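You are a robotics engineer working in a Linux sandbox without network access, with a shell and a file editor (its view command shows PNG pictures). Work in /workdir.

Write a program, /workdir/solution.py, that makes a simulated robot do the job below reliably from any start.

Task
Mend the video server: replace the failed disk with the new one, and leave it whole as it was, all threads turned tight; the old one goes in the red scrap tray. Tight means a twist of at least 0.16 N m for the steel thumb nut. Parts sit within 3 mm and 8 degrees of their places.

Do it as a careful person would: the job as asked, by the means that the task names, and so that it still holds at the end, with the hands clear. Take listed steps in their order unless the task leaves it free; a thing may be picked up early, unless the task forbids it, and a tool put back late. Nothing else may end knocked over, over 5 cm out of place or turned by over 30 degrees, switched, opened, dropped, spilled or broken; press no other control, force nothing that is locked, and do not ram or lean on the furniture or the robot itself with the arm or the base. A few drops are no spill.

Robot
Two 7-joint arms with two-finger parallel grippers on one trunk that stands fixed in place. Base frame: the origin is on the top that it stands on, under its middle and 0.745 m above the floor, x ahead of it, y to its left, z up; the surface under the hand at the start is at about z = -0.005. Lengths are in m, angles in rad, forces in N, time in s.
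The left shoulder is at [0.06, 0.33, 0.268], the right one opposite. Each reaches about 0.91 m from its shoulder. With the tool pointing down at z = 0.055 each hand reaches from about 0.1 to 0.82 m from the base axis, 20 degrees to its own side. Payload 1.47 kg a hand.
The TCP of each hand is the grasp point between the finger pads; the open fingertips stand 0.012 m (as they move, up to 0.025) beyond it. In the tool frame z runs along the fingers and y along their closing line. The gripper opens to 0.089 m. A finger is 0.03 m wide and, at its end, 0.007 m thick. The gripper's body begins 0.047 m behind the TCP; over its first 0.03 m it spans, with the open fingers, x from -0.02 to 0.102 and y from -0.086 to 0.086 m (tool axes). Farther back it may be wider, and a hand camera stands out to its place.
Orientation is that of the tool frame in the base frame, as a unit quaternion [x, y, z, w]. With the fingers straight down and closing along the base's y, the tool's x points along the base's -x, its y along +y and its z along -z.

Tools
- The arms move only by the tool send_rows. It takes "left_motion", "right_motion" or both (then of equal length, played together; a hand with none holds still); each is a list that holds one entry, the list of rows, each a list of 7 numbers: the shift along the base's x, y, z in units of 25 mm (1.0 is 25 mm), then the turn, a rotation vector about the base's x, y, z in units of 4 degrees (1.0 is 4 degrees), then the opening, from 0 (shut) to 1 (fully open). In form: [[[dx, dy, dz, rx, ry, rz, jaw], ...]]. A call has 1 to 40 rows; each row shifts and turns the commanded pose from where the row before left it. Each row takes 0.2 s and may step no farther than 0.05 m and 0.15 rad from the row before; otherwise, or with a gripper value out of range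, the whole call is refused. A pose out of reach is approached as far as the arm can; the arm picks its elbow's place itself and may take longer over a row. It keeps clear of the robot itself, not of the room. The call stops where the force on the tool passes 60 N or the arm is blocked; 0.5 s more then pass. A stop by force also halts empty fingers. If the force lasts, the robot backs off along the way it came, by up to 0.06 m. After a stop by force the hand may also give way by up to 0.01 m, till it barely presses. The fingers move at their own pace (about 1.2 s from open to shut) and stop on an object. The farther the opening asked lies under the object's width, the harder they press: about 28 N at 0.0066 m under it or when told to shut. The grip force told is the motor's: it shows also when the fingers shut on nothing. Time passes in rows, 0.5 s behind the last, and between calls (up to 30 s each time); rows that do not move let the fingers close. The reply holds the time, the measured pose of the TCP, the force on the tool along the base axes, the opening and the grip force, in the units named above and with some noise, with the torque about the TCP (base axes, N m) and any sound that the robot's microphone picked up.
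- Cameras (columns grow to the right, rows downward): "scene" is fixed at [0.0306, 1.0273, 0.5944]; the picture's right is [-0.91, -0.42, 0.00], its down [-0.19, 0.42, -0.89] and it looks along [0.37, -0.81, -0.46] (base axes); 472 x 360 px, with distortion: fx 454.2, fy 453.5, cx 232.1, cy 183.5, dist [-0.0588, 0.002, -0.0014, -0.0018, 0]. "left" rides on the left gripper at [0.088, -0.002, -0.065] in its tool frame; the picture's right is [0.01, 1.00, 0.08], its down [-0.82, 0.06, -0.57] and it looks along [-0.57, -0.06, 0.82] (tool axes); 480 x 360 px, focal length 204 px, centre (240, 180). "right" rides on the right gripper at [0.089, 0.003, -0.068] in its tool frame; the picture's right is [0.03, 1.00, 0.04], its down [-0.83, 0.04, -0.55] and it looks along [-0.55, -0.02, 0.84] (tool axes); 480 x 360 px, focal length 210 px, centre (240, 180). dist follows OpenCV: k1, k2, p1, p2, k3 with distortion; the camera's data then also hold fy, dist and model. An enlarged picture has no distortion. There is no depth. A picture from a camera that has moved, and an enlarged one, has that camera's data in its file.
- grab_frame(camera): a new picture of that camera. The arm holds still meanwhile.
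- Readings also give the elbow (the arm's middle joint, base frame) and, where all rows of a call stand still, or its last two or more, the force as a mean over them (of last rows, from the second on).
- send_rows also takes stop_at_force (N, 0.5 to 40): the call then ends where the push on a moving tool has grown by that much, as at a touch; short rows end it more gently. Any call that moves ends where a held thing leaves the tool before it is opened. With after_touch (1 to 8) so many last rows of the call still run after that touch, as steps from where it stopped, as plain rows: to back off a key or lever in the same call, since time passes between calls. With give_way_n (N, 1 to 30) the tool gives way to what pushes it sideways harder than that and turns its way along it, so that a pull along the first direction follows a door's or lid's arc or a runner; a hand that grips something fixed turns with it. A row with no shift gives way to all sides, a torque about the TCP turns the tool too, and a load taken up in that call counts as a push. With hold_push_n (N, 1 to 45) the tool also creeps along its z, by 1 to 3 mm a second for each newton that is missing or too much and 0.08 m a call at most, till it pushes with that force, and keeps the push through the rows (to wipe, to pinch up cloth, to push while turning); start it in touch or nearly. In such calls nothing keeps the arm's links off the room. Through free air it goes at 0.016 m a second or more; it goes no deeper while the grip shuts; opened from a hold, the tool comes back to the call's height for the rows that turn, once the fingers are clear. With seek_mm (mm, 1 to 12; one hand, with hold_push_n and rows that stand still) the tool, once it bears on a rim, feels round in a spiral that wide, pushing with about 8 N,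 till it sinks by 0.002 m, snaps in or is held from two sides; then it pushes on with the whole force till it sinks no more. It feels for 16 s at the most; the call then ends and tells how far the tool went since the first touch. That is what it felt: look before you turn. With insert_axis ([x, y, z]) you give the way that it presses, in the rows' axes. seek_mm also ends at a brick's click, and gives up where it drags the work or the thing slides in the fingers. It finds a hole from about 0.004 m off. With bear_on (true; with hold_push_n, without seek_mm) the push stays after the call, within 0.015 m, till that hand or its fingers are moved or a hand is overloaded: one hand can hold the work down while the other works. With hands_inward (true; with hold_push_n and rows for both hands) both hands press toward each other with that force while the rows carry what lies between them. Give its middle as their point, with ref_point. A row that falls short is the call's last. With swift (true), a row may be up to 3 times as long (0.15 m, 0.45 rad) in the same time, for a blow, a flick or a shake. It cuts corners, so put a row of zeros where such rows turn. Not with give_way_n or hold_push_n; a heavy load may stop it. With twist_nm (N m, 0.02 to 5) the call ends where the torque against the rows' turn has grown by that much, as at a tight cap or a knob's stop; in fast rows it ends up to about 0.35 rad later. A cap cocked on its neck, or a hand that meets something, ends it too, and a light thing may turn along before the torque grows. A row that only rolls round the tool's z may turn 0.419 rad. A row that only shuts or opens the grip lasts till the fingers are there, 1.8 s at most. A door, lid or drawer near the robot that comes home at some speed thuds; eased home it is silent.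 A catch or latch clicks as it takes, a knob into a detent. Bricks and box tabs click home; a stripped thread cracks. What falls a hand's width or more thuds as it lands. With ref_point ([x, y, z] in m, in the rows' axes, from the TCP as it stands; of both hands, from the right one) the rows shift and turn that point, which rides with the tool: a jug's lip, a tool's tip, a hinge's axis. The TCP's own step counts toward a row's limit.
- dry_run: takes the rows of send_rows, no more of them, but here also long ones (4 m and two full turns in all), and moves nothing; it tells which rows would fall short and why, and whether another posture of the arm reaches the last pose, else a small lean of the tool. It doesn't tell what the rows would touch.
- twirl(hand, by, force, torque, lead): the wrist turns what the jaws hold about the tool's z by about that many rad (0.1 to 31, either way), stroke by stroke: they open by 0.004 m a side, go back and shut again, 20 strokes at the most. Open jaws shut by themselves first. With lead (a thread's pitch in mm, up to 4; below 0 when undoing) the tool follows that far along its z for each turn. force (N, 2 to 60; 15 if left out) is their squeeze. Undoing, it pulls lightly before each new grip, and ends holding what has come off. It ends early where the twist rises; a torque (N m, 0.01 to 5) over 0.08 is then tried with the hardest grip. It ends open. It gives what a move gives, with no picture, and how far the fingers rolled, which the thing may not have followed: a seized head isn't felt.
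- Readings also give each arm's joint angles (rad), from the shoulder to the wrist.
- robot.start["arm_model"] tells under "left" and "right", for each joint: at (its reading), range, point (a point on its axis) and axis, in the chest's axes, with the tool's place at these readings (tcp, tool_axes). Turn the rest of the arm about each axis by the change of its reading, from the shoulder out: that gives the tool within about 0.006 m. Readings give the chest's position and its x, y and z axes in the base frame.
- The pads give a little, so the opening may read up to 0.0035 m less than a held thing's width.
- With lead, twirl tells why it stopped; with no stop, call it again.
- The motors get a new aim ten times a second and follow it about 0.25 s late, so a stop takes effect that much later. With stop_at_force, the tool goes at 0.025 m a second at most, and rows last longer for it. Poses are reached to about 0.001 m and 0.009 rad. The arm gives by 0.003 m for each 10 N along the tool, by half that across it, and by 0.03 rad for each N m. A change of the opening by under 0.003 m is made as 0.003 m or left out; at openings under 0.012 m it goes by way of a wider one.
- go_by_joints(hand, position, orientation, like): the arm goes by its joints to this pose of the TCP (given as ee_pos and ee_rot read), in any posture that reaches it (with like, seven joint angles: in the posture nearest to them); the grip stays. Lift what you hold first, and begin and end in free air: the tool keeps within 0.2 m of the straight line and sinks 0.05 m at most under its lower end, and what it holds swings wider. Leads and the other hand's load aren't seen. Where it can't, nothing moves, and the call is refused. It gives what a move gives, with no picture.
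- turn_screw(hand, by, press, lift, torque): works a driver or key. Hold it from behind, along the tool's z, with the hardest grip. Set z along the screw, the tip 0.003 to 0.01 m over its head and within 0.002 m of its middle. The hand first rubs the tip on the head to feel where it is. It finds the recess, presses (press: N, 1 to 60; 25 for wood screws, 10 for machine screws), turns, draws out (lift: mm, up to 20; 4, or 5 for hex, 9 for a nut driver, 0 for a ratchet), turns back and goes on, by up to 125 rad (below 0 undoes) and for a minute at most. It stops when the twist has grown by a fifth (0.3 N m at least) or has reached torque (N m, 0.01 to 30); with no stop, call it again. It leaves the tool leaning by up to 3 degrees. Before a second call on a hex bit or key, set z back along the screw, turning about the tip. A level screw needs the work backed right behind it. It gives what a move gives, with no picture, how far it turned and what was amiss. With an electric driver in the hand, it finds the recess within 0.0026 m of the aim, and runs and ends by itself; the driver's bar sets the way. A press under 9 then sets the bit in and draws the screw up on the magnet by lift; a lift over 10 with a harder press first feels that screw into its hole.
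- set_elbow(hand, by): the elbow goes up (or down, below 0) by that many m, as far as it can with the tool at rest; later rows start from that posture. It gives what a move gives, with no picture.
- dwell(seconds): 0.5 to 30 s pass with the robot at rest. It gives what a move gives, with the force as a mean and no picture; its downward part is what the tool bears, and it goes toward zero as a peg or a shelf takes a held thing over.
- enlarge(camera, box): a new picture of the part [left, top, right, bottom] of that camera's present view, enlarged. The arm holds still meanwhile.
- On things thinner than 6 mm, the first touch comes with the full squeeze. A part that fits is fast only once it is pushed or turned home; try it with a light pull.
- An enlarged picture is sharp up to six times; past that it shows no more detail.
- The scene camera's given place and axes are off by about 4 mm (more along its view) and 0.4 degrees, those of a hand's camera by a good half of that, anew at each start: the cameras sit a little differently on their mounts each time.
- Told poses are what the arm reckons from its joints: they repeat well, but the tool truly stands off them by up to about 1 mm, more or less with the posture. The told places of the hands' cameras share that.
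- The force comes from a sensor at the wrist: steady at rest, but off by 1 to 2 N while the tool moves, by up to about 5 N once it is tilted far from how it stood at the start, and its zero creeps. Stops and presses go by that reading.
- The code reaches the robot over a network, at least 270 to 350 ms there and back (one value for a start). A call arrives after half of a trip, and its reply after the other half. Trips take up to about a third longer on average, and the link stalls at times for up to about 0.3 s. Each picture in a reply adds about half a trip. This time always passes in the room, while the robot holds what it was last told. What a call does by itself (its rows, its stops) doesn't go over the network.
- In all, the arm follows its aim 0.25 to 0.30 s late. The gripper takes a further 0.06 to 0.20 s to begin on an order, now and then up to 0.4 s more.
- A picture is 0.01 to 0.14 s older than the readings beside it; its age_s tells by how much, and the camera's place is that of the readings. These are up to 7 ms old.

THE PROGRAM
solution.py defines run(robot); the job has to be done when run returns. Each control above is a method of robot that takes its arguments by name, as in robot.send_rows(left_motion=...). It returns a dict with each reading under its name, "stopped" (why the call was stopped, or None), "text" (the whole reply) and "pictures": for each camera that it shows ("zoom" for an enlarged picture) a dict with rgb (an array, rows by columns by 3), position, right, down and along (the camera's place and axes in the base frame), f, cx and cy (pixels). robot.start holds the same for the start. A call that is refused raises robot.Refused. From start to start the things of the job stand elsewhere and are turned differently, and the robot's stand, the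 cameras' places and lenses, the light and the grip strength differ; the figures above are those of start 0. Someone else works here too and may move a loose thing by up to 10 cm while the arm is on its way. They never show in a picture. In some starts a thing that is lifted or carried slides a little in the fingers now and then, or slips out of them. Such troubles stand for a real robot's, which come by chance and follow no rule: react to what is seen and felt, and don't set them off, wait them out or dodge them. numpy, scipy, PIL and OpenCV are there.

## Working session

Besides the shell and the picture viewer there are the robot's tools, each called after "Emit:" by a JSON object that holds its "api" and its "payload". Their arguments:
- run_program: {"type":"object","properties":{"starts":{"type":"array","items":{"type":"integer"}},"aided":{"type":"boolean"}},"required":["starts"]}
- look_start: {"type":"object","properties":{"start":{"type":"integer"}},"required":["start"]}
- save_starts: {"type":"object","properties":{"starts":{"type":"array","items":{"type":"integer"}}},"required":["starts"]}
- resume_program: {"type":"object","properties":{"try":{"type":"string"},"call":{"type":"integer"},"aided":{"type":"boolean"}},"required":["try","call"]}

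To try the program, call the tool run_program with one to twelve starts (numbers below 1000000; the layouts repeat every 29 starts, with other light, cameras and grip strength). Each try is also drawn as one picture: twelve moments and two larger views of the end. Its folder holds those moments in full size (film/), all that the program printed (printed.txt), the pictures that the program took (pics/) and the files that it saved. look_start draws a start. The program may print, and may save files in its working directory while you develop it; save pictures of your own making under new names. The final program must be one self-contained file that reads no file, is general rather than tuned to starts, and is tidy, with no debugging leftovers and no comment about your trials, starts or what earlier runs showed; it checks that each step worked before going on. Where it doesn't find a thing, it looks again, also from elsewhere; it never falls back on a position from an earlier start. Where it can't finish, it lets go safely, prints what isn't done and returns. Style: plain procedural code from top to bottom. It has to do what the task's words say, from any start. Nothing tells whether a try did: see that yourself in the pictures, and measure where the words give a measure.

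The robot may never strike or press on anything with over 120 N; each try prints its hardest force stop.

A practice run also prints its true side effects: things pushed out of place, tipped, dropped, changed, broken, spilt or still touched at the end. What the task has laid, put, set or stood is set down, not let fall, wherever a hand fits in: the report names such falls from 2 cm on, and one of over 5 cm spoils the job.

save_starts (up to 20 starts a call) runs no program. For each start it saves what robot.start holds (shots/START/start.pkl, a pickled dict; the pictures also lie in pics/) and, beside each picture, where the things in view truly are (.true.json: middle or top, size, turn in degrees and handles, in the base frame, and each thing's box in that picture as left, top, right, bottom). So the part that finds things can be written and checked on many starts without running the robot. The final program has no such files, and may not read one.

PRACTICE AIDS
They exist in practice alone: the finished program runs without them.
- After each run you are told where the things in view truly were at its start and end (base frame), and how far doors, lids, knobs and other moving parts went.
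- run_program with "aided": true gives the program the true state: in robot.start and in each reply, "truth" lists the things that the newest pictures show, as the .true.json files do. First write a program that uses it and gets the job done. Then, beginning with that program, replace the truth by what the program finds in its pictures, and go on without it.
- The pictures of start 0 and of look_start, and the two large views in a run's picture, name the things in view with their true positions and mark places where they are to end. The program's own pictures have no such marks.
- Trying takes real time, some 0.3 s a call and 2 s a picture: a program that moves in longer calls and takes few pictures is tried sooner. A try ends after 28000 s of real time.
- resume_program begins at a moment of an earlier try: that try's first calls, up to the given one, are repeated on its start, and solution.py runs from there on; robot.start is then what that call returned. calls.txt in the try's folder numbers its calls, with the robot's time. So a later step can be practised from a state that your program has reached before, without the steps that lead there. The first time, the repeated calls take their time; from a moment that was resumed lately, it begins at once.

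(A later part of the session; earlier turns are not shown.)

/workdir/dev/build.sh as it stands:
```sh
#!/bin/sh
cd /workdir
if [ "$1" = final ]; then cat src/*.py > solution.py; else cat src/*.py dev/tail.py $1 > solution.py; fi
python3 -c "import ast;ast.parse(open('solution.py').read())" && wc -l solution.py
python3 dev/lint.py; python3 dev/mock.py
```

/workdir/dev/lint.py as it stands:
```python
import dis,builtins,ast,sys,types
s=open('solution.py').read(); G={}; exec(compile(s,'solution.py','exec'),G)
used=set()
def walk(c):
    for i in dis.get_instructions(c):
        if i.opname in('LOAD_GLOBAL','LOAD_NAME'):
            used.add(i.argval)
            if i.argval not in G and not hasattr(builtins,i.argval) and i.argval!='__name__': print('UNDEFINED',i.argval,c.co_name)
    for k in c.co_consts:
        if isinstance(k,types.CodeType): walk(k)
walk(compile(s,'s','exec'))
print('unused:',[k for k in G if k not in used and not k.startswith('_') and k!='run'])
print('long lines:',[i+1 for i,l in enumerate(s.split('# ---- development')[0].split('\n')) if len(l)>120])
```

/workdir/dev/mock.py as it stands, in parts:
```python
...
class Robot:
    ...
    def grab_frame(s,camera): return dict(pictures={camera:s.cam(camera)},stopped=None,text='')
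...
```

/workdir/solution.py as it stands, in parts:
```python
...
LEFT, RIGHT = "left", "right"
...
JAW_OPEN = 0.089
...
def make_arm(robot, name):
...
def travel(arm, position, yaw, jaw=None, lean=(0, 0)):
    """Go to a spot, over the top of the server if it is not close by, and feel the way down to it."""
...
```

```bash
cd /workdir && grep " M r " runs/062_start2048/log.txt | awk '{print $1,$5,$6,$7,$11}' | sed 's/<[a-z_]*//' | awk '!/lower|land|strain|set_jaw/' | cut -c1-100 | head -70
```

```text
0 make_arm (550.3,-330.0,352.4) (360.0,-0.1,0.3) E(0.164,-0.477,0.505)
5 move (550.3,-330.0,352.4) (360.0,-0.1,0.3) E(0.164,-0.477,0.505)
6 raise_elbow (550.5,-328.8,352.2) (360.2,-0.2,0.3) E(0.130,-0.382,0.553)
7 move (473.5,-333.2,344.9) (270.0,-0.2,0.3) E(0.055,-0.413,0.554)
8 move (396.5,-336.5,337.1) (180.0,0.1,0.1) E(-0.021,-0.414,0.542)
9 move (320.2,-340.0,329.7) (90.0,0.1,-0.4) E(-0.102,-0.363,0.516)
10 raise_elbow (320.4,-340.1,329.8) (90.2,-0.1,-0.4) E(-0.101,-0.364,0.516)
11 move (324.8,-210.0,341.4) (179.8,-0.2,-0.1) E(-0.038,-0.425,0.533)
12 move (329.9,-80.4,353.8) (269.5,0.0,0.0) E(0.046,-0.395,0.558)
13 move (335.3,49.9,364.8) (359.2,0.2,0.1) E(0.089,-0.294,0.562)
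15 move (300.9,75.5,255.6) (364.1,0.0,-0.1) E(0.086,-0.288,0.562)
17 move (300.2,75.8,254.6) (301.7,-0.0,-0.3) E(0.086,-0.288,0.562)
18 move (301.2,75.6,255.6) (239.3,-0.1,-0.2) E(0.086,-0.288,0.562)
20 move (288.1,102.9,255.5) (176.8,-0.1,-0.1) E(0.089,-0.271,0.558)
21 move (276.2,130.5,255.3) (114.2,-0.2,-0.0) E(0.092,-0.252,0.553)
23 move (301.1,75.6,254.6) (114.4,-0.3,0.0) E(0.085,-0.289,0.562)
25 move (305.8,74.0,254.5) (114.3,-0.1,0.1) E(0.086,-0.288,0.561)
29 move (305.2,73.1,247.1) (114.3,0.0,0.0) E(0.086,-0.287,0.561)
30 move (305.6,73.7,255.1) (114.4,-0.1,-0.1) E(0.086,-0.288,0.562)
31 move (332.5,112.3,255.2) (114.3,0.0,0.0) E(0.104,-0.246,0.550)
35 move (331.7,112.5,230.9) (114.4,0.0,0.0) E(0.106,-0.243,0.549)
36 move (331.8,112.4,254.9) (114.4,0.0,0.0) E(0.105,-0.246,0.550)
37 move (329.3,-1.3,273.3) (108.0,-0.1,-0.1) E(0.068,-0.336,0.566)
38 move (326.3,-113.2,292.6) (102.3,0.2,0.0) E(0.025,-0.415,0.551)
39 move (323.4,-226.4,311.7) (95.9,-0.2,-0.1) E(-0.028,-0.467,0.518)
40 raise_elbow (323.6,-226.0,311.7) (96.0,0.1,-0.1) E(-0.040,-0.446,0.523)
41 move (320.1,-339.9,330.7) (90.0,0.0,-0.2) E(-0.080,-0.459,0.497)
42 raise_elbow (320.2,-339.9,330.2) (90.0,0.1,-0.1) E(-0.097,-0.396,0.512)
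154 move (313.7,-206.9,319.7) (136.5,-0.0,-0.4) E(-0.053,-0.423,0.527)
155 move (307.1,-72.4,309.5) (182.6,0.0,-0.2) E(0.021,-0.390,0.557)
156 move (300.9,62.0,298.6) (228.7,-0.0,0.1) E(0.078,-0.302,0.564)
157 move (294.1,195.4,287.8) (275.1,-0.2,-0.2) E(0.121,-0.194,0.526)
160 move (307.8,80.0,313.8) (296.2,0.1,-0.2) E(0.087,-0.285,0.561)
161 move (320.7,-33.9,339.4) (317.0,0.0,-0.3) E(0.046,-0.358,0.564)
162 move (334.6,-149.9,365.2) (338.2,-0.0,-0.1) E(0.015,-0.422,0.547)
164 move (322.0,-34.9,339.9) (316.9,0.2,-0.1) E(0.047,-0.360,0.564)
165 move (308.6,82.1,313.9) (295.7,-0.1,-0.2) E(0.088,-0.283,0.561)
166 move (295.3,198.5,288.5) (274.9,0.2,-0.3) E(0.126,-0.194,0.524)
169 move (299.2,150.5,255.3) (185.0,0.0,0.0) E(0.104,-0.227,0.544)
173 move (299.9,150.6,225.7) (185.2,0.0,0.0) E(0.106,-0.223,0.542)
174 move (299.9,150.8,226.5) (185.2,0.0,0.0) E(0.106,-0.223,0.542)
182 move (301.0,153.0,389.3) (185.3,-0.1,0.1) E(0.114,-0.213,0.536)
183 move (308.7,52.1,389.7) (184.7,0.0,-0.1) E(0.081,-0.300,0.563)
184 move (316.5,-48.8,390.1) (184.4,0.1,-0.2) E(0.050,-0.373,0.562)
185 move (323.0,-149.6,390.2) (183.9,0.2,-0.2) E(0.017,-0.431,0.545)
190 move (323.6,-149.5,255.6) (183.9,0.2,-0.5) E(0.008,-0.438,0.541)
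191 raise_elbow (323.5,-149.7,255.0) (183.9,-0.1,-0.3) E(-0.019,-0.401,0.546)
192 move (328.9,-149.4,309.7) (260.9,0.2,-0.1) E(0.010,-0.433,0.543)
193 raise_elbow (328.9,-149.4,309.6) (260.7,0.2,-0.1) E(0.010,-0.433,0.543)
194 move (335.2,-149.8,364.7) (338.1,-0.1,-0.3) E(0.051,-0.456,0.538)
196 raise_elbow (335.2,-149.6,364.7) (338.0,-0.2,-0.2) E(0.039,-0.445,0.542)
197 move (321.6,-33.7,339.4) (316.9,-0.1,-0.3) E(0.061,-0.369,0.563)
198 move (308.7,81.1,313.8) (296.0,0.1,-0.1) E(0.088,-0.284,0.561)
199 move (295.8,197.9,287.3) (274.9,-0.1,-0.4) E(0.110,-0.185,0.523)
202 move (315.2,84.1,326.0) (313.7,0.1,-0.2) E(0.090,-0.278,0.560)
203 move (334.7,-30.7,365.2) (352.5,-0.0,-0.1) E(0.063,-0.355,0.565)
205 move (311.5,-6.3,254.5) (273.8,0.2,-0.1) E(0.059,-0.344,0.565)
209 move (311.8,-6.7,213.9) (274.1,0.1,-0.1) E(0.063,-0.336,0.566)
210 move (311.1,-6.9,255.5) (274.1,0.1,-0.1) E(0.058,-0.344,0.565)
213 move (312.5,-7.1,255.3) (229.0,0.1,-0.3) E(0.053,-0.341,0.565)
214 move (313.9,-7.2,255.1) (184.0,0.1,-0.2) E(0.049,-0.337,0.565)
217 move (313.5,-7.5,390.0) (184.4,0.1,-0.2) E(0.052,-0.336,0.566)
218 move (309.2,45.9,389.9) (244.2,-0.1,-0.1) E(0.077,-0.302,0.564)
219 move (304.5,97.7,390.2) (305.0,-0.1,-0.1) E(0.100,-0.265,0.556)
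220 move (299.7,150.4,389.9) (365.2,0.1,-0.1) E(0.122,-0.220,0.538)
223 move (300.5,150.4,363.9) (365.2,0.1,-0.1) E(0.119,-0.227,0.541)
234 move (298.2,150.1,228.9) (365.2,0.1,-0.3) E(0.120,-0.231,0.542)
235 move (299.7,150.6,229.6) (365.2,0.0,-0.3) E(0.121,-0.230,0.542)
239 move (299.5,149.5,225.4) (365.2,0.1,-0.3) E(0.121,-0.230,0.542)
240 move (299.7,150.2,255.1) (365.2,0.0,-0.3) E(0.119,-0.234,0.543)
```

```bash
cd /workdir && for f in $(grep -l -E "rolled: (12.025|5.742) rad\|strokes: (9|8)$|rolled: (12.025|5.742)\|strokes: (9|8)$" runs/062_*/log.txt); do echo $f; grep -B4 -A9 -E "strokes: (9|8)$" $f | grep " M \| R " | sed 's/ E([^)]*)//' | cut -c1-260; done
```

```text
runs/062_start2052/log.txt
370  947 M l stroke<screw_nut_tight (360.4,196.7,220.6) (30.9,0.4,-0.1) F(-1.4,-1.7,2.3) T0.01 w23.6 J(0.73,-0.50,-0.28,2.50,-0.14,1.13,-2.06) 
371  955 M l stroke<screw_nut_tight (360.6,196.9,220.5) (30.9,0.3,-0.0) F(1.7,-0.3,0.7) T-0.03 w23.6 J(0.73,-0.50,-0.28,2.50,-0.14,1.13,-2.06) 
372  962 M l stroke<screw_nut_tight (360.4,196.9,219.0) (31.0,0.2,-0.2) F(-0.9,-2.3,0.7) T-0.01 w24.0 J(0.73,-0.50,-0.28,2.51,-0.14,1.12,-2.06) 
373  969 M l stroke<screw_nut_tight (361.0,197.2,219.0) (30.5,0.1,-0.1) F(4.0,0.9,0.5) T0.00 w23.6 J(0.73,-0.50,-0.28,2.50,-0.15,1.12,-2.06) 
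374 1042 M l screw_nut_tight<put_nut_on (361.3,197.7,216.5) (58.9,0.5,0.0) F(1.8,-1.0,0.3) T-0.02 w35.5 J(0.83,-0.51,-0.37,2.51,-0.19,1.12,-1.53) fingers rolled: 12.025|strokes: 9
375 1043 M l move<screw_nut_tight (360.5,196.9,217.5) (58.9,0.5,-0.1) F(1.9,-1.1,0.7) T-0.02 w35.5 J(0.83,-0.52,-0.37,2.51,-0.19,1.13,-1.53) 
376 1057 M l screw_nut_tight<put_nut_on (360.6,197.1,218.1) (55.7,0.5,-0.1) F(1.9,-1.1,0.4) T-0.02 w35.5 J(0.83,-0.52,-0.37,2.50,-0.19,1.13,-1.58) fingers rolled: 0.017|strokes: 2|stopped: the twist at the wrist rose to the torque asked for
377 1058 M l move<screw_nut_tight (360.6,197.1,218.1) (55.7,0.5,-0.1) F(2.1,-1.1,0.5) T-0.02 w35.5 J(0.83,-0.52,-0.37,2.50,-0.19,1.13,-1.58) 
378 1059 M l move<rise (360.8,196.7,255.9) (55.7,0.5,-0.1) F(2.0,-0.9,0.3) T-0.02 w35.5 J(0.83,-0.54,-0.35,2.42,-0.18,1.24,-1.58) 
379 1061 M l move<travel (361.0,196.7,255.6) (55.7,0.5,-0.1) F(1.9,-1.2,0.2) T-0.02 w0.0 J(0.83,-0.54,-0.35,2.42,-0.18,1.24,-1.58) 
380 1062 M l lower<travel (361.1,196.6,248.5) (55.7,0.5,-0.1) F(1.8,-1.1,0.3) T-0.01 w0.0 J(0.83,-0.53,-0.35,2.43,-0.18,1.22,-1.58) 
381 1066 M l lower<land (361.4,196.5,228.5) (55.7,0.5,0.0) F(1.6,-0.6,0.8) T-0.02 w0.0 J(0.83,-0.52,-0.36,2.48,-0.18,1.16,-1.59) STOP 15
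382 1067 M l land<feel_level (361.5,196.4,228.4) (55.7,0.5,-0.1) F(1.7,-0.9,2.4) T-0.02 w0.0 J(0.83,-0.52,-0.36,2.48,-0.18,1.16,-1.59) 
383 1068 M l move<rise (361.0,196.9,248.9) (55.7,0.5,-0.1) F(1.9,-0.9,0.3) T-0.02 w0.0 J(0.83,-0.54,-0.35,2.43,-0.18,1.22,-1.59) 
runs/062_start2092/log.txt
325  733 M l stroke<screw_nut_tight (365.0,54.0,221.2) (12.5,-0.4,0.1) F(0.4,-0.2,0.1) T-0.01 w23.6 J(0.41,-0.20,0.30,2.25,0.06,1.09,-2.24) 
326  741 M l stroke<screw_nut_tight (365.2,54.3,220.2) (12.6,-0.5,0.1) F(-0.2,-1.1,0.0) T-0.02 w24.0 J(0.40,-0.20,0.32,2.25,0.06,1.08,-2.24) 
327  748 M l stroke<screw_nut_tight (365.4,54.1,219.4) (12.3,-0.4,0.1) F(0.4,-0.7,0.1) T-0.02 w23.2 J(0.42,-0.20,0.30,2.25,0.06,1.08,-2.24) 
328  755 M l stroke<screw_nut_tight (364.8,54.2,218.9) (12.5,-0.4,0.2) F(-0.2,-0.8,0.1) T-0.03 w23.6 J(0.40,-0.20,0.32,2.25,0.06,1.08,-2.24) 
329  824 M l screw_nut_tight<put_nut_on (365.8,54.2,217.1) (182.3,-0.3,-0.0) F(-0.1,-0.8,-0.1) T-0.02 w36.4 J(0.58,-0.18,0.14,2.25,0.04,1.08,0.74) fingers rolled: 5.742|strokes: 8
330  825 M l move<screw_nut_tight (365.0,54.6,218.0) (182.3,-0.3,-0.0) F(-0.3,-0.7,0.2) T-0.02 w36.4 J(0.58,-0.19,0.14,2.25,0.04,1.09,0.74) 
331  862 M l screw_nut_tight<put_nut_on (365.3,54.3,216.5) (149.4,-0.4,0.1) F(-0.5,-0.6,0.3) T-0.02 w35.6 J(0.55,-0.18,0.18,2.25,0.04,1.08,0.17) fingers rolled: 3.665|strokes: 5|stopped: the twist at the wrist rose to the torque asked for
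332  863 M l move<screw_nut_tight (365.2,54.4,218.2) (149.4,-0.4,0.1) F(-0.3,-0.9,0.4) T-0.02 w35.6 J(0.55,-0.19,0.18,2.24,0.04,1.09,0.17) 
333  864 M l move<rise (364.7,54.5,255.6) (149.5,-0.4,0.1) F(-0.3,-1.0,0.5) T-0.02 w35.6 J(0.54,-0.22,0.18,2.16,0.04,1.20,0.16) 
334  866 M l move<travel (364.6,54.3,255.3) (149.4,-0.4,0.1) F(-0.2,-1.0,0.3) T-0.02 w0.0 J(0.54,-0.22,0.18,2.16,0.04,1.20,0.17) 
335  868 M l lower<travel (364.8,54.2,248.5) (149.4,-0.4,0.1) F(-0.4,-0.7,0.2) T-0.01 w0.0 J(0.54,-0.21,0.18,2.18,0.04,1.18,0.17) 
336  871 M l lower<land (364.7,54.1,228.8) (149.4,-0.4,0.1) F(-0.2,-0.7,0.6) T-0.02 w0.0 J(0.54,-0.20,0.18,2.22,0.04,1.12,0.17) STOP 14
337  872 M l land<feel_level (364.8,54.0,228.5) (149.4,-0.3,0.1) F(-0.3,-1.0,2.1) T-0.02 w0.0 J(0.54,-0.20,0.18,2.22,0.04,1.12,0.17) 
338  873 M l move<rise (364.9,54.7,249.1) (149.5,-0.4,0.1) F(-0.2,-0.8,0.2) T-0.01 w0.0 J(0.54,-0.21,0.18,2.18,0.04,1.18,0.16) 
```

```bash
cd /workdir && sh dev/build.sh final && rm -rf old/src_v8 && cp -r src old/src_v8 && cp solution.py old/solution_final_063.py && md5sum solution.py && grep -nE "open\(|_log|truth|pickle|print\(" solution.py; ls runs | sed 's/.*start//' | sort -un | awk '$1>2048' | tr '\n' ' '
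```

```text
1262 solution.py
unused: []
long lines: []
mock: 297 calls 639s: The server is mended.
mock faults ok
3d7c2cc7771286dade0efbca4089f26d  solution.py
1231:            print(f"{name}: {trouble}")
1262:    print("Not done: " + ", ".join(name for name, *_ in steps) if steps else "The server is mended.")
2049 2050 2051 2052 2053 2054 2055 2063 2077 2092 2106 
```

Emit:
{"api": "run_program", "payload": {"starts": [2056,2057,2058,2059,2060,2061,2062,2064,2065,2066,2067,2135]}}

```text
start 2056: the program ran to its end; ended at 1646 s after 698 calls; force stops 0; side effects: none; picture: runs/063_start2056/film.png
truly, at the start (base frame, m): server lid middle [0.376, 0.094, 0.205], turned -94.0 degrees; new disk middle [0.342, -0.087, 0.092], turned 85.0 degrees; steel thumb nut middle [0.383, 0.187, 0.203], turned -94.0 degrees; steel thumb nut middle [0.37, 0.0, 0.203], turned -94.0 degrees; red scrap tray top [0.341, -0.23, 0.012], turned 87.0 degrees; video server middle [0.376, 0.094, 0.107], turned -94.0 degrees; red scrap tray middle [0.341, -0.23, 0.025], turned 87.0 degrees; grey kitting board middle [0.36, 0.102, 0.023], turned -95.0 degrees
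truly, at the end (base frame, m): server lid middle [0.38, 0.094, 0.204], turned -94.0 degrees; steel thumb nut middle [0.381, 0.187, 0.203], turned -30.0 degrees; steel thumb nut middle [0.369, 0.0, 0.203], turned -163.0 degrees; failed disk middle [0.341, -0.23, 0.096], turned -93.0 degrees; red scrap tray top [0.341, -0.23, 0.012], turned 87.0 degrees; red scrap tray middle [0.341, -0.23, 0.025], turned 87.0 degrees; teal t-shirt middle [0.487, -0.518, 0.042], its own corners (two of the hem, then the upper outer ends) [[0.474, -0.646, 0.003], [0.465, -0.504, 0.003], [0.603, -0.628, 0.002], [0.419, -0.587, 0.002]], the middle of its top edge [0.531, -0.389, 0.006], 13% lying open; grey tote middle [0.507, -0.519, 0.039], turned -5.0 degrees; server leaflet middle [0.672, 0.405, 0.13], turned -96.0 degrees
taking off the left nut: the left nut slipped out of the fingers
taking off the left nut: the left nut slipped out of the fingers
screwing on the left nut: the left nut slipped out of the fingers
screwing on the left nut: the left nut slipped out of the fingers
screwing on the left nut: the left nut slipped out of the fingers
screwing on the left nut: the left nut slid in the fingers
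The server is mended.

start 2057: the program ran to its end; ended at 1001 s after 401 calls; force stops 0; side effects: none; picture: runs/063_start2057/film.png
truly, at the start (base frame, m): server lid middle [0.354, 0.067, 0.202], turned -102.0 degrees; new disk middle [0.329, -0.126, 0.089], turned 86.0 degrees; steel thumb nut middle [0.374, 0.159, 0.201], turned -102.0 degrees; steel thumb nut middle [0.333, -0.025, 0.201], turned -102.0 degrees; red scrap tray top [0.311, -0.282, 0.009], turned -91.0 degrees; video server middle [0.354, 0.067, 0.104], turned -102.0 degrees; grey kitting board middle [0.344, 0.064, 0.02], turned -94.0 degrees; red scrap tray middle [0.311, -0.282, 0.022], turned -91.0 degrees
truly, at the end (base frame, m): server lid middle [0.353, 0.068, 0.202], turned -102.0 degrees; steel thumb nut middle [0.374, 0.159, 0.201], turned -33.0 degrees; steel thumb nut middle [0.334, -0.025, 0.201], turned -26.0 degrees; failed disk middle [0.31, -0.284, 0.093], turned -90.0 degrees; red scrap tray top [0.311, -0.282, 0.009], turned -91.0 degrees; red scrap tray middle [0.311, -0.282, 0.022], turned -91.0 degrees; teal t-shirt middle [0.481, -0.554, 0.04], its own corners (two of the hem, then the upper outer ends) [[0.471, -0.683, 0.001], [0.459, -0.541, 0.0], [0.6, -0.663, 0.0], [0.415, -0.625, 0.0]], the middle of its top edge [0.523, -0.425, 0.003], 13% lying open; grey tote middle [0.502, -0.555, 0.041], turned -4.0 degrees; server leaflet middle [0.663, 0.339, 0.127], turned -95.0 degrees
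The server is mended.

start 2058: the program ran to its end; ended at 1073 s after 433 calls; force stops 0; side effects: none; picture: runs/063_start2058/film.png
truly, at the start (base frame, m): server lid middle [0.325, 0.097, 0.199], turned -82.0 degrees; new disk middle [0.351, -0.078, 0.087], turned 94.0 degrees; steel thumb nut middle [0.312, 0.19, 0.198], turned -82.0 degrees; steel thumb nut middle [0.337, 0.004, 0.198], turned -82.0 degrees; red scrap tray top [0.368, -0.234, 0.006], turned 93.0 degrees; relay middle [0.427, -0.098, 0.746], turned -86.0 degrees; video server middle [0.325, 0.097, 0.102], turned -82.0 degrees; brass thumb nut middle [0.431, -0.168, 0.74], turned -86.0 degrees; grey kitting board middle [0.339, 0.112, 0.017], turned -86.0 degrees; green kitting board middle [0.524, 0.123, 0.732], turned -86.0 degrees
truly, at the end (base frame, m): server lid middle [0.326, 0.097, 0.199], turned -82.0 degrees; steel thumb nut middle [0.313, 0.19, 0.198], turned -23.0 degrees; steel thumb nut middle [0.338, 0.004, 0.198], turned -25.0 degrees; failed disk middle [0.369, -0.235, 0.091], turned -86.0 degrees; red scrap tray top [0.368, -0.234, 0.006], turned 93.0 degrees; red scrap tray middle [0.368, -0.234, 0.02], turned 93.0 degrees; server leaflet middle [0.604, 0.475, 0.125], turned -89.0 degrees; teal t-shirt middle [0.56, -0.481, 0.037], its own corners (two of the hem, then the upper outer ends) [[0.567, -0.61, -0.002], [0.537, -0.471, -0.003], [0.692, -0.572, -0.003], [0.504, -0.56, -0.003]], the middle of its top edge [0.584, -0.347, 0.001], 13% lying open; grey tote middle [0.581, -0.479, 0.035], turned 4.0 degrees
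putting on the lid: the lid slipped out of the fingers
putting on the lid: the lid slipped out of the fingers
The server is mended.

start 2059: the program ran to its end; ended at 994 s after 389 calls; force stops 0; side effects: none; picture: runs/063_start2059/film.png
truly, at the start (base frame, m): server lid middle [0.355, 0.097, 0.202], turned -73.0 degrees; new disk middle [0.359, -0.093, 0.089], turned -85.0 degrees; steel thumb nut middle [0.328, 0.187, 0.201], turned -73.0 degrees; steel thumb nut middle [0.382, 0.007, 0.201], turned -73.0 degrees; red scrap tray top [0.373, -0.237, 0.009], turned 96.0 degrees; video server middle [0.355, 0.097, 0.104], turned -73.0 degrees; grey kitting board middle [0.34, 0.096, 0.02], turned -84.0 degrees; red scrap tray middle [0.373, -0.237, 0.021], turned 96.0 degrees; green kitting board middle [0.524, 0.114, 0.734], turned -84.0 degrees; terminal block middle [0.405, 0.304, 0.747], turned -84.0 degrees; steel power box middle [0.524, 0.114, 0.772], turned -84.0 degrees; terminal block middle [0.402, 0.34, 0.747], turned -84.0 degrees; terminal block middle [0.398, 0.377, 0.747], turned -84.0 degrees
truly, at the end (base frame, m): server lid middle [0.354, 0.098, 0.202], turned -74.0 degrees; steel thumb nut middle [0.329, 0.188, 0.201], turned -3.0 degrees; steel thumb nut middle [0.382, 0.008, 0.201], turned -121.0 degrees; failed disk middle [0.371, -0.237, 0.093], turned -85.0 degrees; red scrap tray top [0.373, -0.237, 0.009], turned 96.0 degrees; red scrap tray middle [0.373, -0.237, 0.021], turned 96.0 degrees; server leaflet middle [0.603, 0.474, 0.127], turned -84.0 degrees; teal t-shirt middle [0.583, -0.488, 0.04], its own corners (two of the hem, then the upper outer ends) [[0.594, -0.617, 0.001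], [0.559, -0.479, 0.0], [0.718, -0.575, 0.0], [0.529, -0.57, 0.0]], the middle of its top edge [0.601, -0.353, 0.004], 13% lying open; terminal block middle [0.391, 0.451, 0.747], turned -84.0 degrees; terminal block middle [0.395, 0.414, 0.747], turned -84.0 degrees; terminal block middle [0.398, 0.377, 0.747], turned -84.0 degrees; terminal block middle [0.402, 0.34, 0.747], turned -84.0 degrees; grey tote middle [0.603, -0.486, 0.043], turned 6.0 degrees
The server is mended.

start 2060: the program ran to its end; ended at 1010 s after 417 calls; force stops 0; side effects: none; picture: runs/063_start2060/film.png
truly, at the start (base frame, m): server lid middle [0.377, 0.136, 0.202], turned -98.0 degrees; new disk middle [0.352, -0.056, 0.09], turned 85.0 degrees; steel thumb nut middle [0.391, 0.229, 0.201], turned -98.0 degrees; steel thumb nut middle [0.364, 0.043, 0.201], turned -98.0 degrees; red scrap tray top [0.34, -0.2, 0.009], turned 88.0 degrees; video server middle [0.377, 0.136, 0.105], turned -98.0 degrees; grey kitting board middle [0.367, 0.134, 0.02], turned -95.0 degrees; red scrap tray middle [0.34, -0.2, 0.022], turned 88.0 degrees
truly, at the end (base frame, m): server lid middle [0.378, 0.137, 0.202], turned -98.0 degrees; steel thumb nut middle [0.391, 0.229, 0.201], turned -30.0 degrees; steel thumb nut middle [0.364, 0.043, 0.201], turned -26.0 degrees; failed disk middle [0.341, -0.202, 0.094], turned -93.0 degrees; red scrap tray top [0.34, -0.2, 0.009], turned 88.0 degrees; red scrap tray middle [0.34, -0.2, 0.022], turned 88.0 degrees; teal t-shirt middle [0.502, -0.485, 0.04], its own corners (two of the hem, then the upper outer ends) [[0.491, -0.613, 0.001], [0.48, -0.471, 0.0], [0.62, -0.594, 0.0], [0.436, -0.555, 0.0]],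 the middle of its top edge [0.545, -0.355, 0.004], 13% lying open; grey tote middle [0.523, -0.486, 0.039], turned -5.0 degrees; video server middle [0.378, 0.136, 0.105], turned -98.0 degrees; server leaflet middle [0.693, 0.445, 0.128], turned -94.0 degrees
putting on the lid: the lid is not to be seen where it should be
The server is mended.

start 2061: the program ran to its end; ended at 1060 s after 403 calls; force stops 1, the hardest at 61 N; side effects: none; picture: runs/063_start2061/film.png
truly, at the start (base frame, m): server lid middle [0.325, 0.114, 0.203], turned -86.0 degrees; new disk middle [0.32, -0.104, 0.091], turned 90.0 degrees; steel thumb nut middle [0.319, 0.208, 0.202], turned -86.0 degrees; steel thumb nut middle [0.331, 0.02, 0.202], turned -86.0 degrees; red scrap tray top [0.309, -0.252, 0.01], turned 90.0 degrees; video server middle [0.325, 0.114, 0.106], turned -86.0 degrees; green kitting board middle [0.505, 0.087, 0.736], turned -90.0 degrees; red scrap tray middle [0.309, -0.252, 0.023], turned 90.0 degrees; grey kitting board middle [0.32, 0.086, 0.021], turned -90.0 degrees
truly, at the end (base frame, m): server lid middle [0.325, 0.114, 0.203], turned -86.0 degrees; steel thumb nut middle [0.319, 0.208, 0.202], turned -23.0 degrees; steel thumb nut middle [0.331, 0.02, 0.202], turned -26.0 degrees; failed disk middle [0.308, -0.251, 0.094], turned -90.0 degrees; red scrap tray top [0.309, -0.252, 0.01], turned 90.0 degrees; red scrap tray middle [0.309, -0.252, 0.023], turned 90.0 degrees; server leaflet middle [0.611, 0.448, 0.129], turned -89.0 degrees; teal t-shirt middle [0.506, -0.519, 0.041], its own corners (two of the hem, then the upper outer ends) [[0.505, -0.647, 0.002], [0.483, -0.507, 0.001], [0.632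, -0.618, 0.001], [0.445, -0.595, 0.001]], the middle of its top edge [0.537, -0.386, 0.004], 13% lying open; grey tote middle [0.526, -0.518, 0.039], turned 0.0 degrees; video server middle [0.325, 0.114, 0.105], turned -86.0 degrees
The server is mended.

start 2062: the program ran to its end; ended at 1053 s after 401 calls; force stops 0; side effects: none; picture: runs/063_start2062/film.png
truly, at the start (base frame, m): server lid middle [0.335, 0.076, 0.204], turned -83.0 degrees; new disk middle [0.346, -0.143, 0.092], turned 93.0 degrees; steel thumb nut middle [0.323, 0.169, 0.203], turned -83.0 degrees; steel thumb nut middle [0.347, -0.017, 0.203], turned -83.0 degrees; red scrap tray top [0.361, -0.269, 0.012], turned 95.0 degrees; video server middle [0.335, 0.076, 0.107], turned -83.0 degrees; grey kitting board middle [0.337, 0.047, 0.022], turned -87.0 degrees; red scrap tray middle [0.361, -0.269, 0.026], turned 95.0 degrees; server leaflet middle [0.614, 0.39, 0.13], turned -87.0 degrees
truly, at the end (base frame, m): server lid middle [0.336, 0.077, 0.204], turned -83.0 degrees; steel thumb nut middle [0.323, 0.169, 0.203], turned -8.0 degrees; steel thumb nut middle [0.347, -0.017, 0.203], turned -16.0 degrees; failed disk middle [0.361, -0.27, 0.096], turned -86.0 degrees; red scrap tray top [0.361, -0.269, 0.012], turned 95.0 degrees; red scrap tray middle [0.361, -0.269, 0.026], turned 95.0 degrees; server leaflet middle [0.614, 0.39, 0.13], turned -87.0 degrees; teal t-shirt middle [0.55, -0.549, 0.042], its own corners (two of the hem, then the upper outer ends) [[0.555, -0.678, 0.003], [0.526, -0.539, 0.003], [0.681, -0.642, 0.003], [0.492, -0.628, 0.003]], the middle of its top edge [0.575, -0.415, 0.006], 13% lying open
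The server is mended.

start 2064: the program ran to its end; ended at 998 s after 395 calls; force stops 0; side effects: none; picture: runs/063_start2064/film.png
truly, at the start (base frame, m): server lid middle [0.39, 0.124, 0.197], turned -94.0 degrees; new disk middle [0.388, -0.044, 0.085], turned 94.0 degrees; steel thumb nut middle [0.396, 0.218, 0.196], turned -94.0 degrees; steel thumb nut middle [0.384, 0.03, 0.196], turned -94.0 degrees; red scrap tray top [0.398, -0.162, 0.004], turned 91.0 degrees; green kitting board middle [0.56, 0.158, 0.73], turned -86.0 degrees; red scrap tray middle [0.398, -0.162, 0.017], turned 91.0 degrees; video server middle [0.39, 0.124, 0.1], turned -94.0 degrees
truly, at the end (base frame, m): server lid middle [0.391, 0.124, 0.197], turned -93.0 degrees; steel thumb nut middle [0.396, 0.218, 0.196], turned -17.0 degrees; failed disk middle [0.395, -0.161, 0.089], turned -88.0 degrees; red scrap tray top [0.398, -0.162, 0.004], turned 91.0 degrees; red scrap tray middle [0.398, -0.162, 0.017], turned 91.0 degrees; server leaflet middle [0.643, 0.506, 0.123], turned -89.0 degrees; teal t-shirt middle [0.599, -0.446, 0.035], its own corners (two of the hem, then the upper outer ends) [[0.607, -0.575, -0.004], [0.576, -0.436, -0.004], [0.732, -0.537, -0.004], [0.544, -0.526, -0.005]], the middle of its top edge [0.622, -0.312, -0.001], 13% lying open; video server middle [0.39, 0.124, 0.1], turned -94.0 degrees; grey tote middle [0.62, -0.444, 0.038], turned 4.0 degrees
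The server is mended.

start 2065: the program ran to its end; ended at 997 s after 394 calls; force stops 0; side effects: none; picture: runs/063_start2065/film.png
truly, at the start (base frame, m): server lid middle [0.361, 0.06, 0.202], turned -96.0 degrees; new disk middle [0.347, -0.102, 0.09], turned 87.0 degrees; steel thumb nut middle [0.37, 0.153, 0.201], turned -96.0 degrees; steel thumb nut middle [0.352, -0.034, 0.201], turned -96.0 degrees; red scrap tray top [0.346, -0.246, 0.009], turned 92.0 degrees; video server middle [0.361, 0.06, 0.105], turned -96.0 degrees; red scrap tray middle [0.346, -0.246, 0.022], turned 92.0 degrees; grey kitting board middle [0.356, 0.088, 0.02], turned -93.0 degrees
truly, at the end (base frame, m): server lid middle [0.36, 0.059, 0.202], turned -96.0 degrees; steel thumb nut middle [0.37, 0.153, 0.201], turned -33.0 degrees; failed disk middle [0.346, -0.245, 0.093], turned -88.0 degrees; red scrap tray top [0.346, -0.246, 0.009], turned 92.0 degrees; red scrap tray middle [0.346, -0.246, 0.022], turned 92.0 degrees; teal t-shirt middle [0.511, -0.526, 0.04], its own corners (two of the hem, then the upper outer ends) [[0.504, -0.655, 0.001], [0.488, -0.513, 0.001], [0.632, -0.631, 0.001], [0.446, -0.599, 0.0]], the middle of its top edge [0.549, -0.395, 0.004], 13% lying open; grey tote middle [0.531, -0.527, 0.043], turned -3.0 degrees; server leaflet middle [0.671, 0.384, 0.128], turned -92.0 degrees
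The server is mended.

start 2066: the program ran to its end; ended at 975 s after 393 calls; force stops 0; side effects: none; picture: runs/063_start2066/film.png
truly, at the start (base frame, m): server lid middle [0.327, -0.014, 0.201], turned -97.0 degrees; new disk middle [0.314, -0.192, 0.088], turned 87.0 degrees; steel thumb nut middle [0.338, 0.079, 0.2], turned -97.0 degrees; steel thumb nut middle [0.316, -0.108, 0.2], turned -97.0 degrees; red scrap tray top [0.312, -0.345, 0.008], turned 89.0 degrees; green kitting board middle [0.509, -0.013, 0.733], turned -93.0 degrees; relay middle [0.387, -0.221, 0.748], turned -93.0 degrees; brass thumb nut middle [0.383, -0.291, 0.742], turned -93.0 degrees; video server middle [0.327, -0.014, 0.103], turned -97.0 degrees; red scrap tray middle [0.312, -0.345, 0.021], turned 89.0 degrees; grey kitting board middle [0.324, -0.002, 0.019], turned -93.0 degrees
truly, at the end (base frame, m): server lid middle [0.327, -0.013, 0.201], turned -97.0 degrees; steel thumb nut middle [0.339, 0.079, 0.2], turned -28.0 degrees; steel thumb nut middle [0.316, -0.107, 0.2], turned -30.0 degrees; failed disk middle [0.312, -0.346, 0.092], turned -90.0 degrees; red scrap tray middle [0.312, -0.345, 0.021], turned 89.0 degrees; video server middle [0.328, -0.014, 0.103], turned -97.0 degrees; brass thumb nut middle [0.383, -0.291, 0.742], turned -93.0 degrees; server leaflet middle [0.632, 0.333, 0.126], turned -96.0 degrees; teal t-shirt middle [0.474, -0.617, 0.039], its own corners (two of the hem, then the upper outer ends) [[0.466, -0.746, 0.0], [0.452, -0.604, -0.001], [0.595, -0.723, -0.001], [0.409, -0.689, -0.001]], the middle of its top edge [0.513, -0.486, 0.002], 13% lying open; relay middle [0.387, -0.221, 0.748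], turned -93.0 degrees
The server is mended.

start 2067: the program ran to its end; ended at 1147 s after 476 calls; force stops 0; side effects: none; picture: runs/063_start2067/film.png
truly, at the start (base frame, m): server lid middle [0.385, 0.125, 0.206], turned -96.0 degrees; new disk middle [0.368, -0.081, 0.094], turned 85.0 degrees; steel thumb nut middle [0.395, 0.218, 0.205], turned -96.0 degrees; steel thumb nut middle [0.375, 0.031, 0.205], turned -96.0 degrees; red scrap tray top [0.369, -0.209, 0.013], turned 86.0 degrees; terminal block middle [0.484, 0.301, 0.752], turned -95.0 degrees; terminal block middle [0.487, 0.338, 0.752], turned -95.0 degrees; terminal block middle [0.49, 0.375, 0.752], turned -95.0 degrees; video server middle [0.385, 0.125, 0.108], turned -96.0 degrees; terminal block middle [0.493, 0.411, 0.752], turned -95.0 degrees; steel power box middle [0.568, 0.093, 0.777], turned -95.0 degrees; green kitting board middle [0.568, 0.093, 0.739], turned -95.0 degrees; terminal block middle [0.496, 0.448, 0.752], turned -95.0 degrees; terminal block middle [0.499, 0.485, 0.752], turned -95.0 degrees; red scrap tray middle [0.369, -0.209, 0.026], turned 86.0 degrees
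truly, at the end (base frame, m): server lid middle [0.386, 0.125, 0.206], turned -96.0 degrees; steel thumb nut middle [0.395, 0.218, 0.205], turned -112.0 degrees; steel thumb nut middle [0.375, 0.031, 0.205], turned -14.0 degrees; failed disk middle [0.369, -0.209, 0.097], turned -95.0 degrees; red scrap tray top [0.369, -0.209, 0.013], turned 86.0 degrees; red scrap tray middle [0.369, -0.209, 0.026], turned 86.0 degrees; teal t-shirt middle [0.519, -0.51, 0.044], its own corners (two of the hem, then the upper outer ends) [[0.508, -0.638, 0.004], [0.497, -0.497, 0.004], [0.637, -0.619, 0.004], [0.452, -0.581, 0.004]], the middle of its top edge [0.561, -0.381, 0.007], 13% lying open; grey tote middle [0.54, -0.511, 0.042], turned -5.0 degrees; video server middle [0.385, 0.125, 0.108], turned -96.0 degrees
screwing on the left nut: the left nut slipped out of the fingers
The server is mended.

start 2135: the program ran to its end; ended at 1043 s after 392 calls; force stops 0; side effects: none; picture: runs/063_start2135/film.png
truly, at the start (base frame, m): server lid middle [0.297, 0.167, 0.198], turned -85.0 degrees; new disk middle [0.313, -0.009, 0.086], turned 94.0 degrees; steel thumb nut middle [0.289, 0.261, 0.197], turned -73.0 degrees; steel thumb nut middle [0.305, 0.073, 0.197], turned -85.0 degrees; red scrap tray top [0.323, -0.154, 0.005], turned 94.0 degrees; video server middle [0.297, 0.167, 0.101], turned -85.0 degrees; teal t-shirt middle [0.525, -0.411, 0.036], its own corners (two of the hem, then the upper outer ends) [[0.533, -0.539, -0.003], [0.502, -0.401, -0.004], [0.658, -0.501, -0.004], [0.47, -0.491, -0.004]], the middle of its top edge [0.548, -0.276, 0.0], 13% lying open; grey tote middle [0.546, -0.409, 0.034], turned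 4.0 degrees; grey kitting board middle [0.299, 0.181, 0.016], turned -86.0 degrees; red scrap tray middle [0.323, -0.154, 0.019], turned 94.0 degrees; server leaflet middle [0.568, 0.535, 0.124], turned -88.0 degrees
truly, at the end (base frame, m): server lid middle [0.298, 0.167, 0.198], turned -86.0 degrees; steel thumb nut middle [0.289, 0.261, 0.197], turned -4.0 degrees; steel thumb nut middle [0.305, 0.074, 0.197], turned -18.0 degrees; failed disk middle [0.321, -0.154, 0.09], turned -86.0 degrees; red scrap tray top [0.323, -0.154, 0.005], turned 94.0 degrees; server leaflet middle [0.568, 0.535, 0.124], turned -88.0 degrees; teal t-shirt middle [0.525, -0.411, 0.036], its own corners (two of the hem, then the upper outer ends) [[0.533, -0.539, -0.003], [0.502, -0.401, -0.004], [0.658, -0.501, -0.004], [0.47, -0.491, -0.004]], the middle of its top edge [0.548, -0.276, 0.0], 13% lying open; red scrap tray middle [0.323, -0.154, 0.019], turned 94.0 degrees; grey tote middle [0.546, -0.409, 0.034], turned 4.0 degrees; video server middle [0.297, 0.167, 0.101], turned -85.0 degrees
The server is mended.
```

View /workdir/runs/063_start2064/film.png

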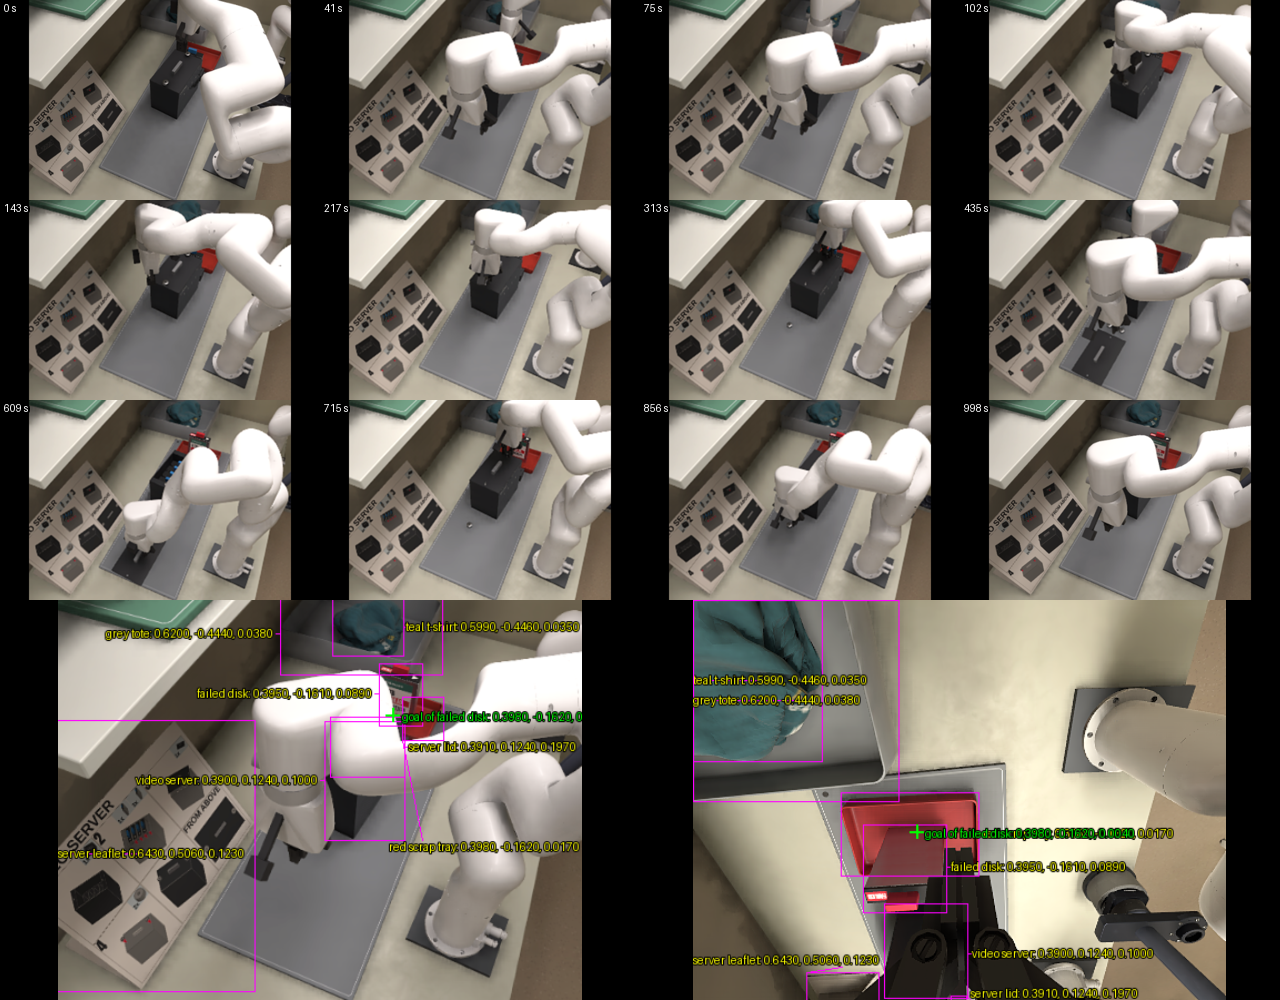

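```bash
cd /workdir && cat > dev/x9.py <<'E'


def run(robot):
    right = make_arm(robot, RIGHT)
    travel(right, np.array([0.36, 0.07, 0.33]), 180, JAW_OPEN)
    r = robot.grab_frame(camera="right")
    for t in r.get("truth", []):
        if t["name"] in ("video server", "server lid", "new disk", "failed disk", "steel thumb nut"):
            print(t["name"], t.get("centre"), t.get("size"), t.get("yaw"), t.get("tilt"))
E
cat src/*.py dev/x9.py > solution.py; for s in 2064 2065 2056; do tail -1 runs/063_start$s/calls.txt; done; awk '$4!="send_rows" || 1' runs/063_start2061/calls.txt | awk '{d=$2-p; p=$2; printf "%s%s:%.1f ", $1, ($4=="send_rows"?"":substr($4,1,1)), d}' | cut -c1050-2500
```

```text
395 997.4 s set_elbow
394 997.0 s set_elbow
698 1645.8 s set_elbow
.1 143:2.5 144:1.1 145:2.1 146:2.5 147:3.3 148:3.4 149s:1.2 150:2.1 151:2.1 152:2.2 153:2.1 154e:0.4 155e:0.7 156:1.9 157:1.5 158:1.7 159g:0.4 160:1.5 161g:0.4 162s:1.5 163:1.7 164:1.7 165:1.9 166e:0.4 167e:0.7 168:2.4 169:2.1 170:2.6 171:3.7 172:1.1 173:1.2 174:1.6 175:3.0 176:1.8 177:1.0 178:1.2 179:1.1 180:1.1 181:1.2 182:1.2 183:1.1 184:2.5 185:1.9 186:2.1 187:1.9 188:10.8 189:2.0 190:1.2 191:1.6 192:1.5 193:2.7 194s:1.6 195:2.8 196g:0.4 197s:1.5 198:1.8 199:2.5 200:1.7 201:1.9 202e:0.4 203e:0.7 204:2.2 205:1.9 206g:0.5 207:3.3 208:3.0 209:3.5 210:1.1 211:1.1 212:1.4 213:1.1 214e:0.4 215:2.5 216:2.1 217:4.5 218:1.5 219:2.8 220:2.5 221:2.6 222:2.6 223e:0.4 224g:0.7 225:1.7 226:10.3 227:1.1 228:1.2 229:1.1 230:1.3 231:1.4 232:1.6 233:1.4 234:1.6 235:1.7 236:3.8 237:1.1 238:1.3 239:1.1 240:2.7 241:2.6 242:2.9 243:2.8 244s:1.5 245:2.5 246:2.6 247:2.6 248e:0.3 249:2.0 250e:0.4 251:2.5 252:1.4 253e:0.5 254:2.6 255:1.7 256:1.8 257e:0.3 258:2.0 259:10.4 260:2.0 261:2.8 262:3.5 263:1.9 264:1.9 265:1.9 266g:0.4 267:2.3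 268:3.5 269:1.1 270:1.6 271:1.5 272:3.1 273:3.4 274e:0.4 275:2.5 276:1.6 277e:0.4 278:2.9 279:2.7 280:3.6 281g:0.3 282e:0.8 283d:0.7 284:2.9 285:3.1 286:2.9 287e:0.4 288:9.4 289e:0.3 290:1.9 291:3.3 292:1.1 293:1.2 294:1.7 295e:0.3 296:2.3 297:2.9 298:2.3 299:2.5 300e:0.4 301e:0.5 302:1.8 303:2.2 304:1.1 305:1.6 306:1.2 307:1.9 308e:0.4 309:2.4 310:1.4 311e:0.4 312:1.8 313e:0.3 314:1.7 315:2.6 316:1.8 317:3.2 318:7.1 3
```

Emit:
{"api": "resume_program", "payload": {"try": "063_start2056", "call": 698, "aided": true}}

```text
start 2056: the program crashed; ended at 1646 s after 0 calls; force stops 0; side effects: none; picture: runs/064_start2056/film.png
truly, at the start (base frame, m): server lid middle [0.376, 0.094, 0.205], turned -94.0 degrees; new disk middle [0.342, -0.087, 0.092], turned 85.0 degrees; steel thumb nut middle [0.383, 0.187, 0.203], turned -94.0 degrees; steel thumb nut middle [0.37, 0.0, 0.203], turned -94.0 degrees; red scrap tray top [0.341, -0.23, 0.012], turned 87.0 degrees; video server middle [0.376, 0.094, 0.107], turned -94.0 degrees; red scrap tray middle [0.341, -0.23, 0.025], turned 87.0 degrees; grey kitting board middle [0.36, 0.102, 0.023], turned -95.0 degrees
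truly, at the end (base frame, m): server lid middle [0.38, 0.094, 0.204], turned -94.0 degrees; new disk middle [0.374, 0.076, 0.104], turned -93.0 degrees; steel thumb nut middle [0.381, 0.187, 0.203], turned -30.0 degrees; steel thumb nut middle [0.369, 0.0, 0.203], turned -163.0 degrees; failed disk middle [0.341, -0.23, 0.096], turned -93.0 degrees; red scrap tray top [0.341, -0.23, 0.012], turned 87.0 degrees; red scrap tray middle [0.341, -0.23, 0.025], turned 87.0 degrees; teal t-shirt middle [0.487, -0.518, 0.042], its own corners (two of the hem, then the upper outer ends) [[0.474, -0.646, 0.003], [0.465, -0.504, 0.003], [0.603, -0.628, 0.002], [0.419, -0.587, 0.002]], the middle of its top edge [0.531, -0.389, 0.006], 13% lying open; grey tote middle [0.507, -0.519, 0.039], turned -5.0 degrees; server leaflet middle [0.672, 0.405, 0.13], turned -96.0 degrees
Traceback (most recent call last):
  File "solution.py", line 1266, in run
    right = make_arm(robot, RIGHT)
  File "solution.py", line 365, in make_arm
    cam = robot.start["pictures"][name]
          ~~~~~~~~~~~~~~~~~~~~~~~^^^^^^
KeyError: 'right'
```

```bash
cd /workdir && cat > dev/x9.py <<'E'


def run(robot):
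    robot.start["pictures"] = robot.grab_frame(camera="right")["pictures"]
    right = make_arm(robot, RIGHT)
    travel(right, np.array([0.35, 0.09, 0.28]), 176, JAW_OPEN)
    for _ in range(2):
        r = robot.grab_frame(camera="right")
        for t in r.get("truth", []):
            if t["name"] in ("video server", "server lid", "new disk", "steel thumb nut"):
                print(t["name"], t.get("centre"), t.get("size"), t.get("yaw"), t.get("tilt"), t.get("foot_top_z"))
        travel(right, np.array([0.40, 0.09, 0.28]), 356, JAW_OPEN)
E
cat src/*.py dev/x9.py > solution.py; sed -n 1,135p src/c_vision.py | grep -n -i -A14 "def lid_edges"; grep -n "LID" src/c_vision.py
```

```text
75:def lid_edges(eye):
76-    parts = [box_edges(LID_SIZE[:2] + (0.0,), 0.0, eye, 0.012), box_edges(HANDLE_SIZE, HANDLE_SIZE[2], eye, 0.008)]
77-    return np.vstack(parts + [ring_edges(np.array([0.0, y, 0.0]), 0.0041, 12) for y in (STUD_Y, -STUD_Y)])
78-
79-
80-def closed_server_edges(eye):
81-    parts = [box_edges(LID_SIZE[:2] + (0.0,), 0.0, eye, 0.012), box_edges(HANDLE_SIZE, HANDLE_SIZE[2], eye, 0.012)]
82-    return np.vstack(parts + [ring_edges(np.array([0.0, y, NUT_HIGH]), NUT_RADIUS, 10) for y in (STUD_Y, -STUD_Y)])
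83-
84-
85-def arrow_edges(eye):
86-    return np.vstack([line_edges(ARROW[i - 1], ARROW[i], 8) for i in range(3)])
87-
88-
89-def disk_top_edges(eye):
76:    parts = [box_edges(LID_SIZE[:2] + (0.0,), 0.0, eye, 0.012), box_edges(HANDLE_SIZE, HANDLE_SIZE[2], eye, 0.008)]
81:    parts = [box_edges(LID_SIZE[:2] + (0.0,), 0.0, eye, 0.012), box_edges(HANDLE_SIZE, HANDLE_SIZE[2], eye, 0.012)]
102:    return np.vstack([box_edges(LID_SIZE[:2] + (0.0,), -LID_SIZE[2], eye, 0.008)] + [disk[::2] for disk in disks])
111:    return make_part("server", partial(open_server_edges, bays=bays), 0.125, 180, 0.53, SLIDE_SPIN)
114:CLOSED_SERVER = make_part("server", closed_server_edges, 0.125, 180, 0.48, SLIDE_SPIN)
116:SEATED_LID = make_part("server", lid_edges, 0.125, 180, 0.45, FREE)
117:LOOSE_LID = make_part("lid", lid_edges, 0.125, 180, 0.5, FREE)
118:HELD_LID = make_part("lid", lid_edges, 0.125, 180, 0.35, FREE)
119:DISK = make_part("disk", disk_top_edges, 0.055, 360, 0.42, SLIDE_SPIN)
123:STUD = make_part("stud", stud_edges, 0.008, 0, 0.45, SLIDE)
```

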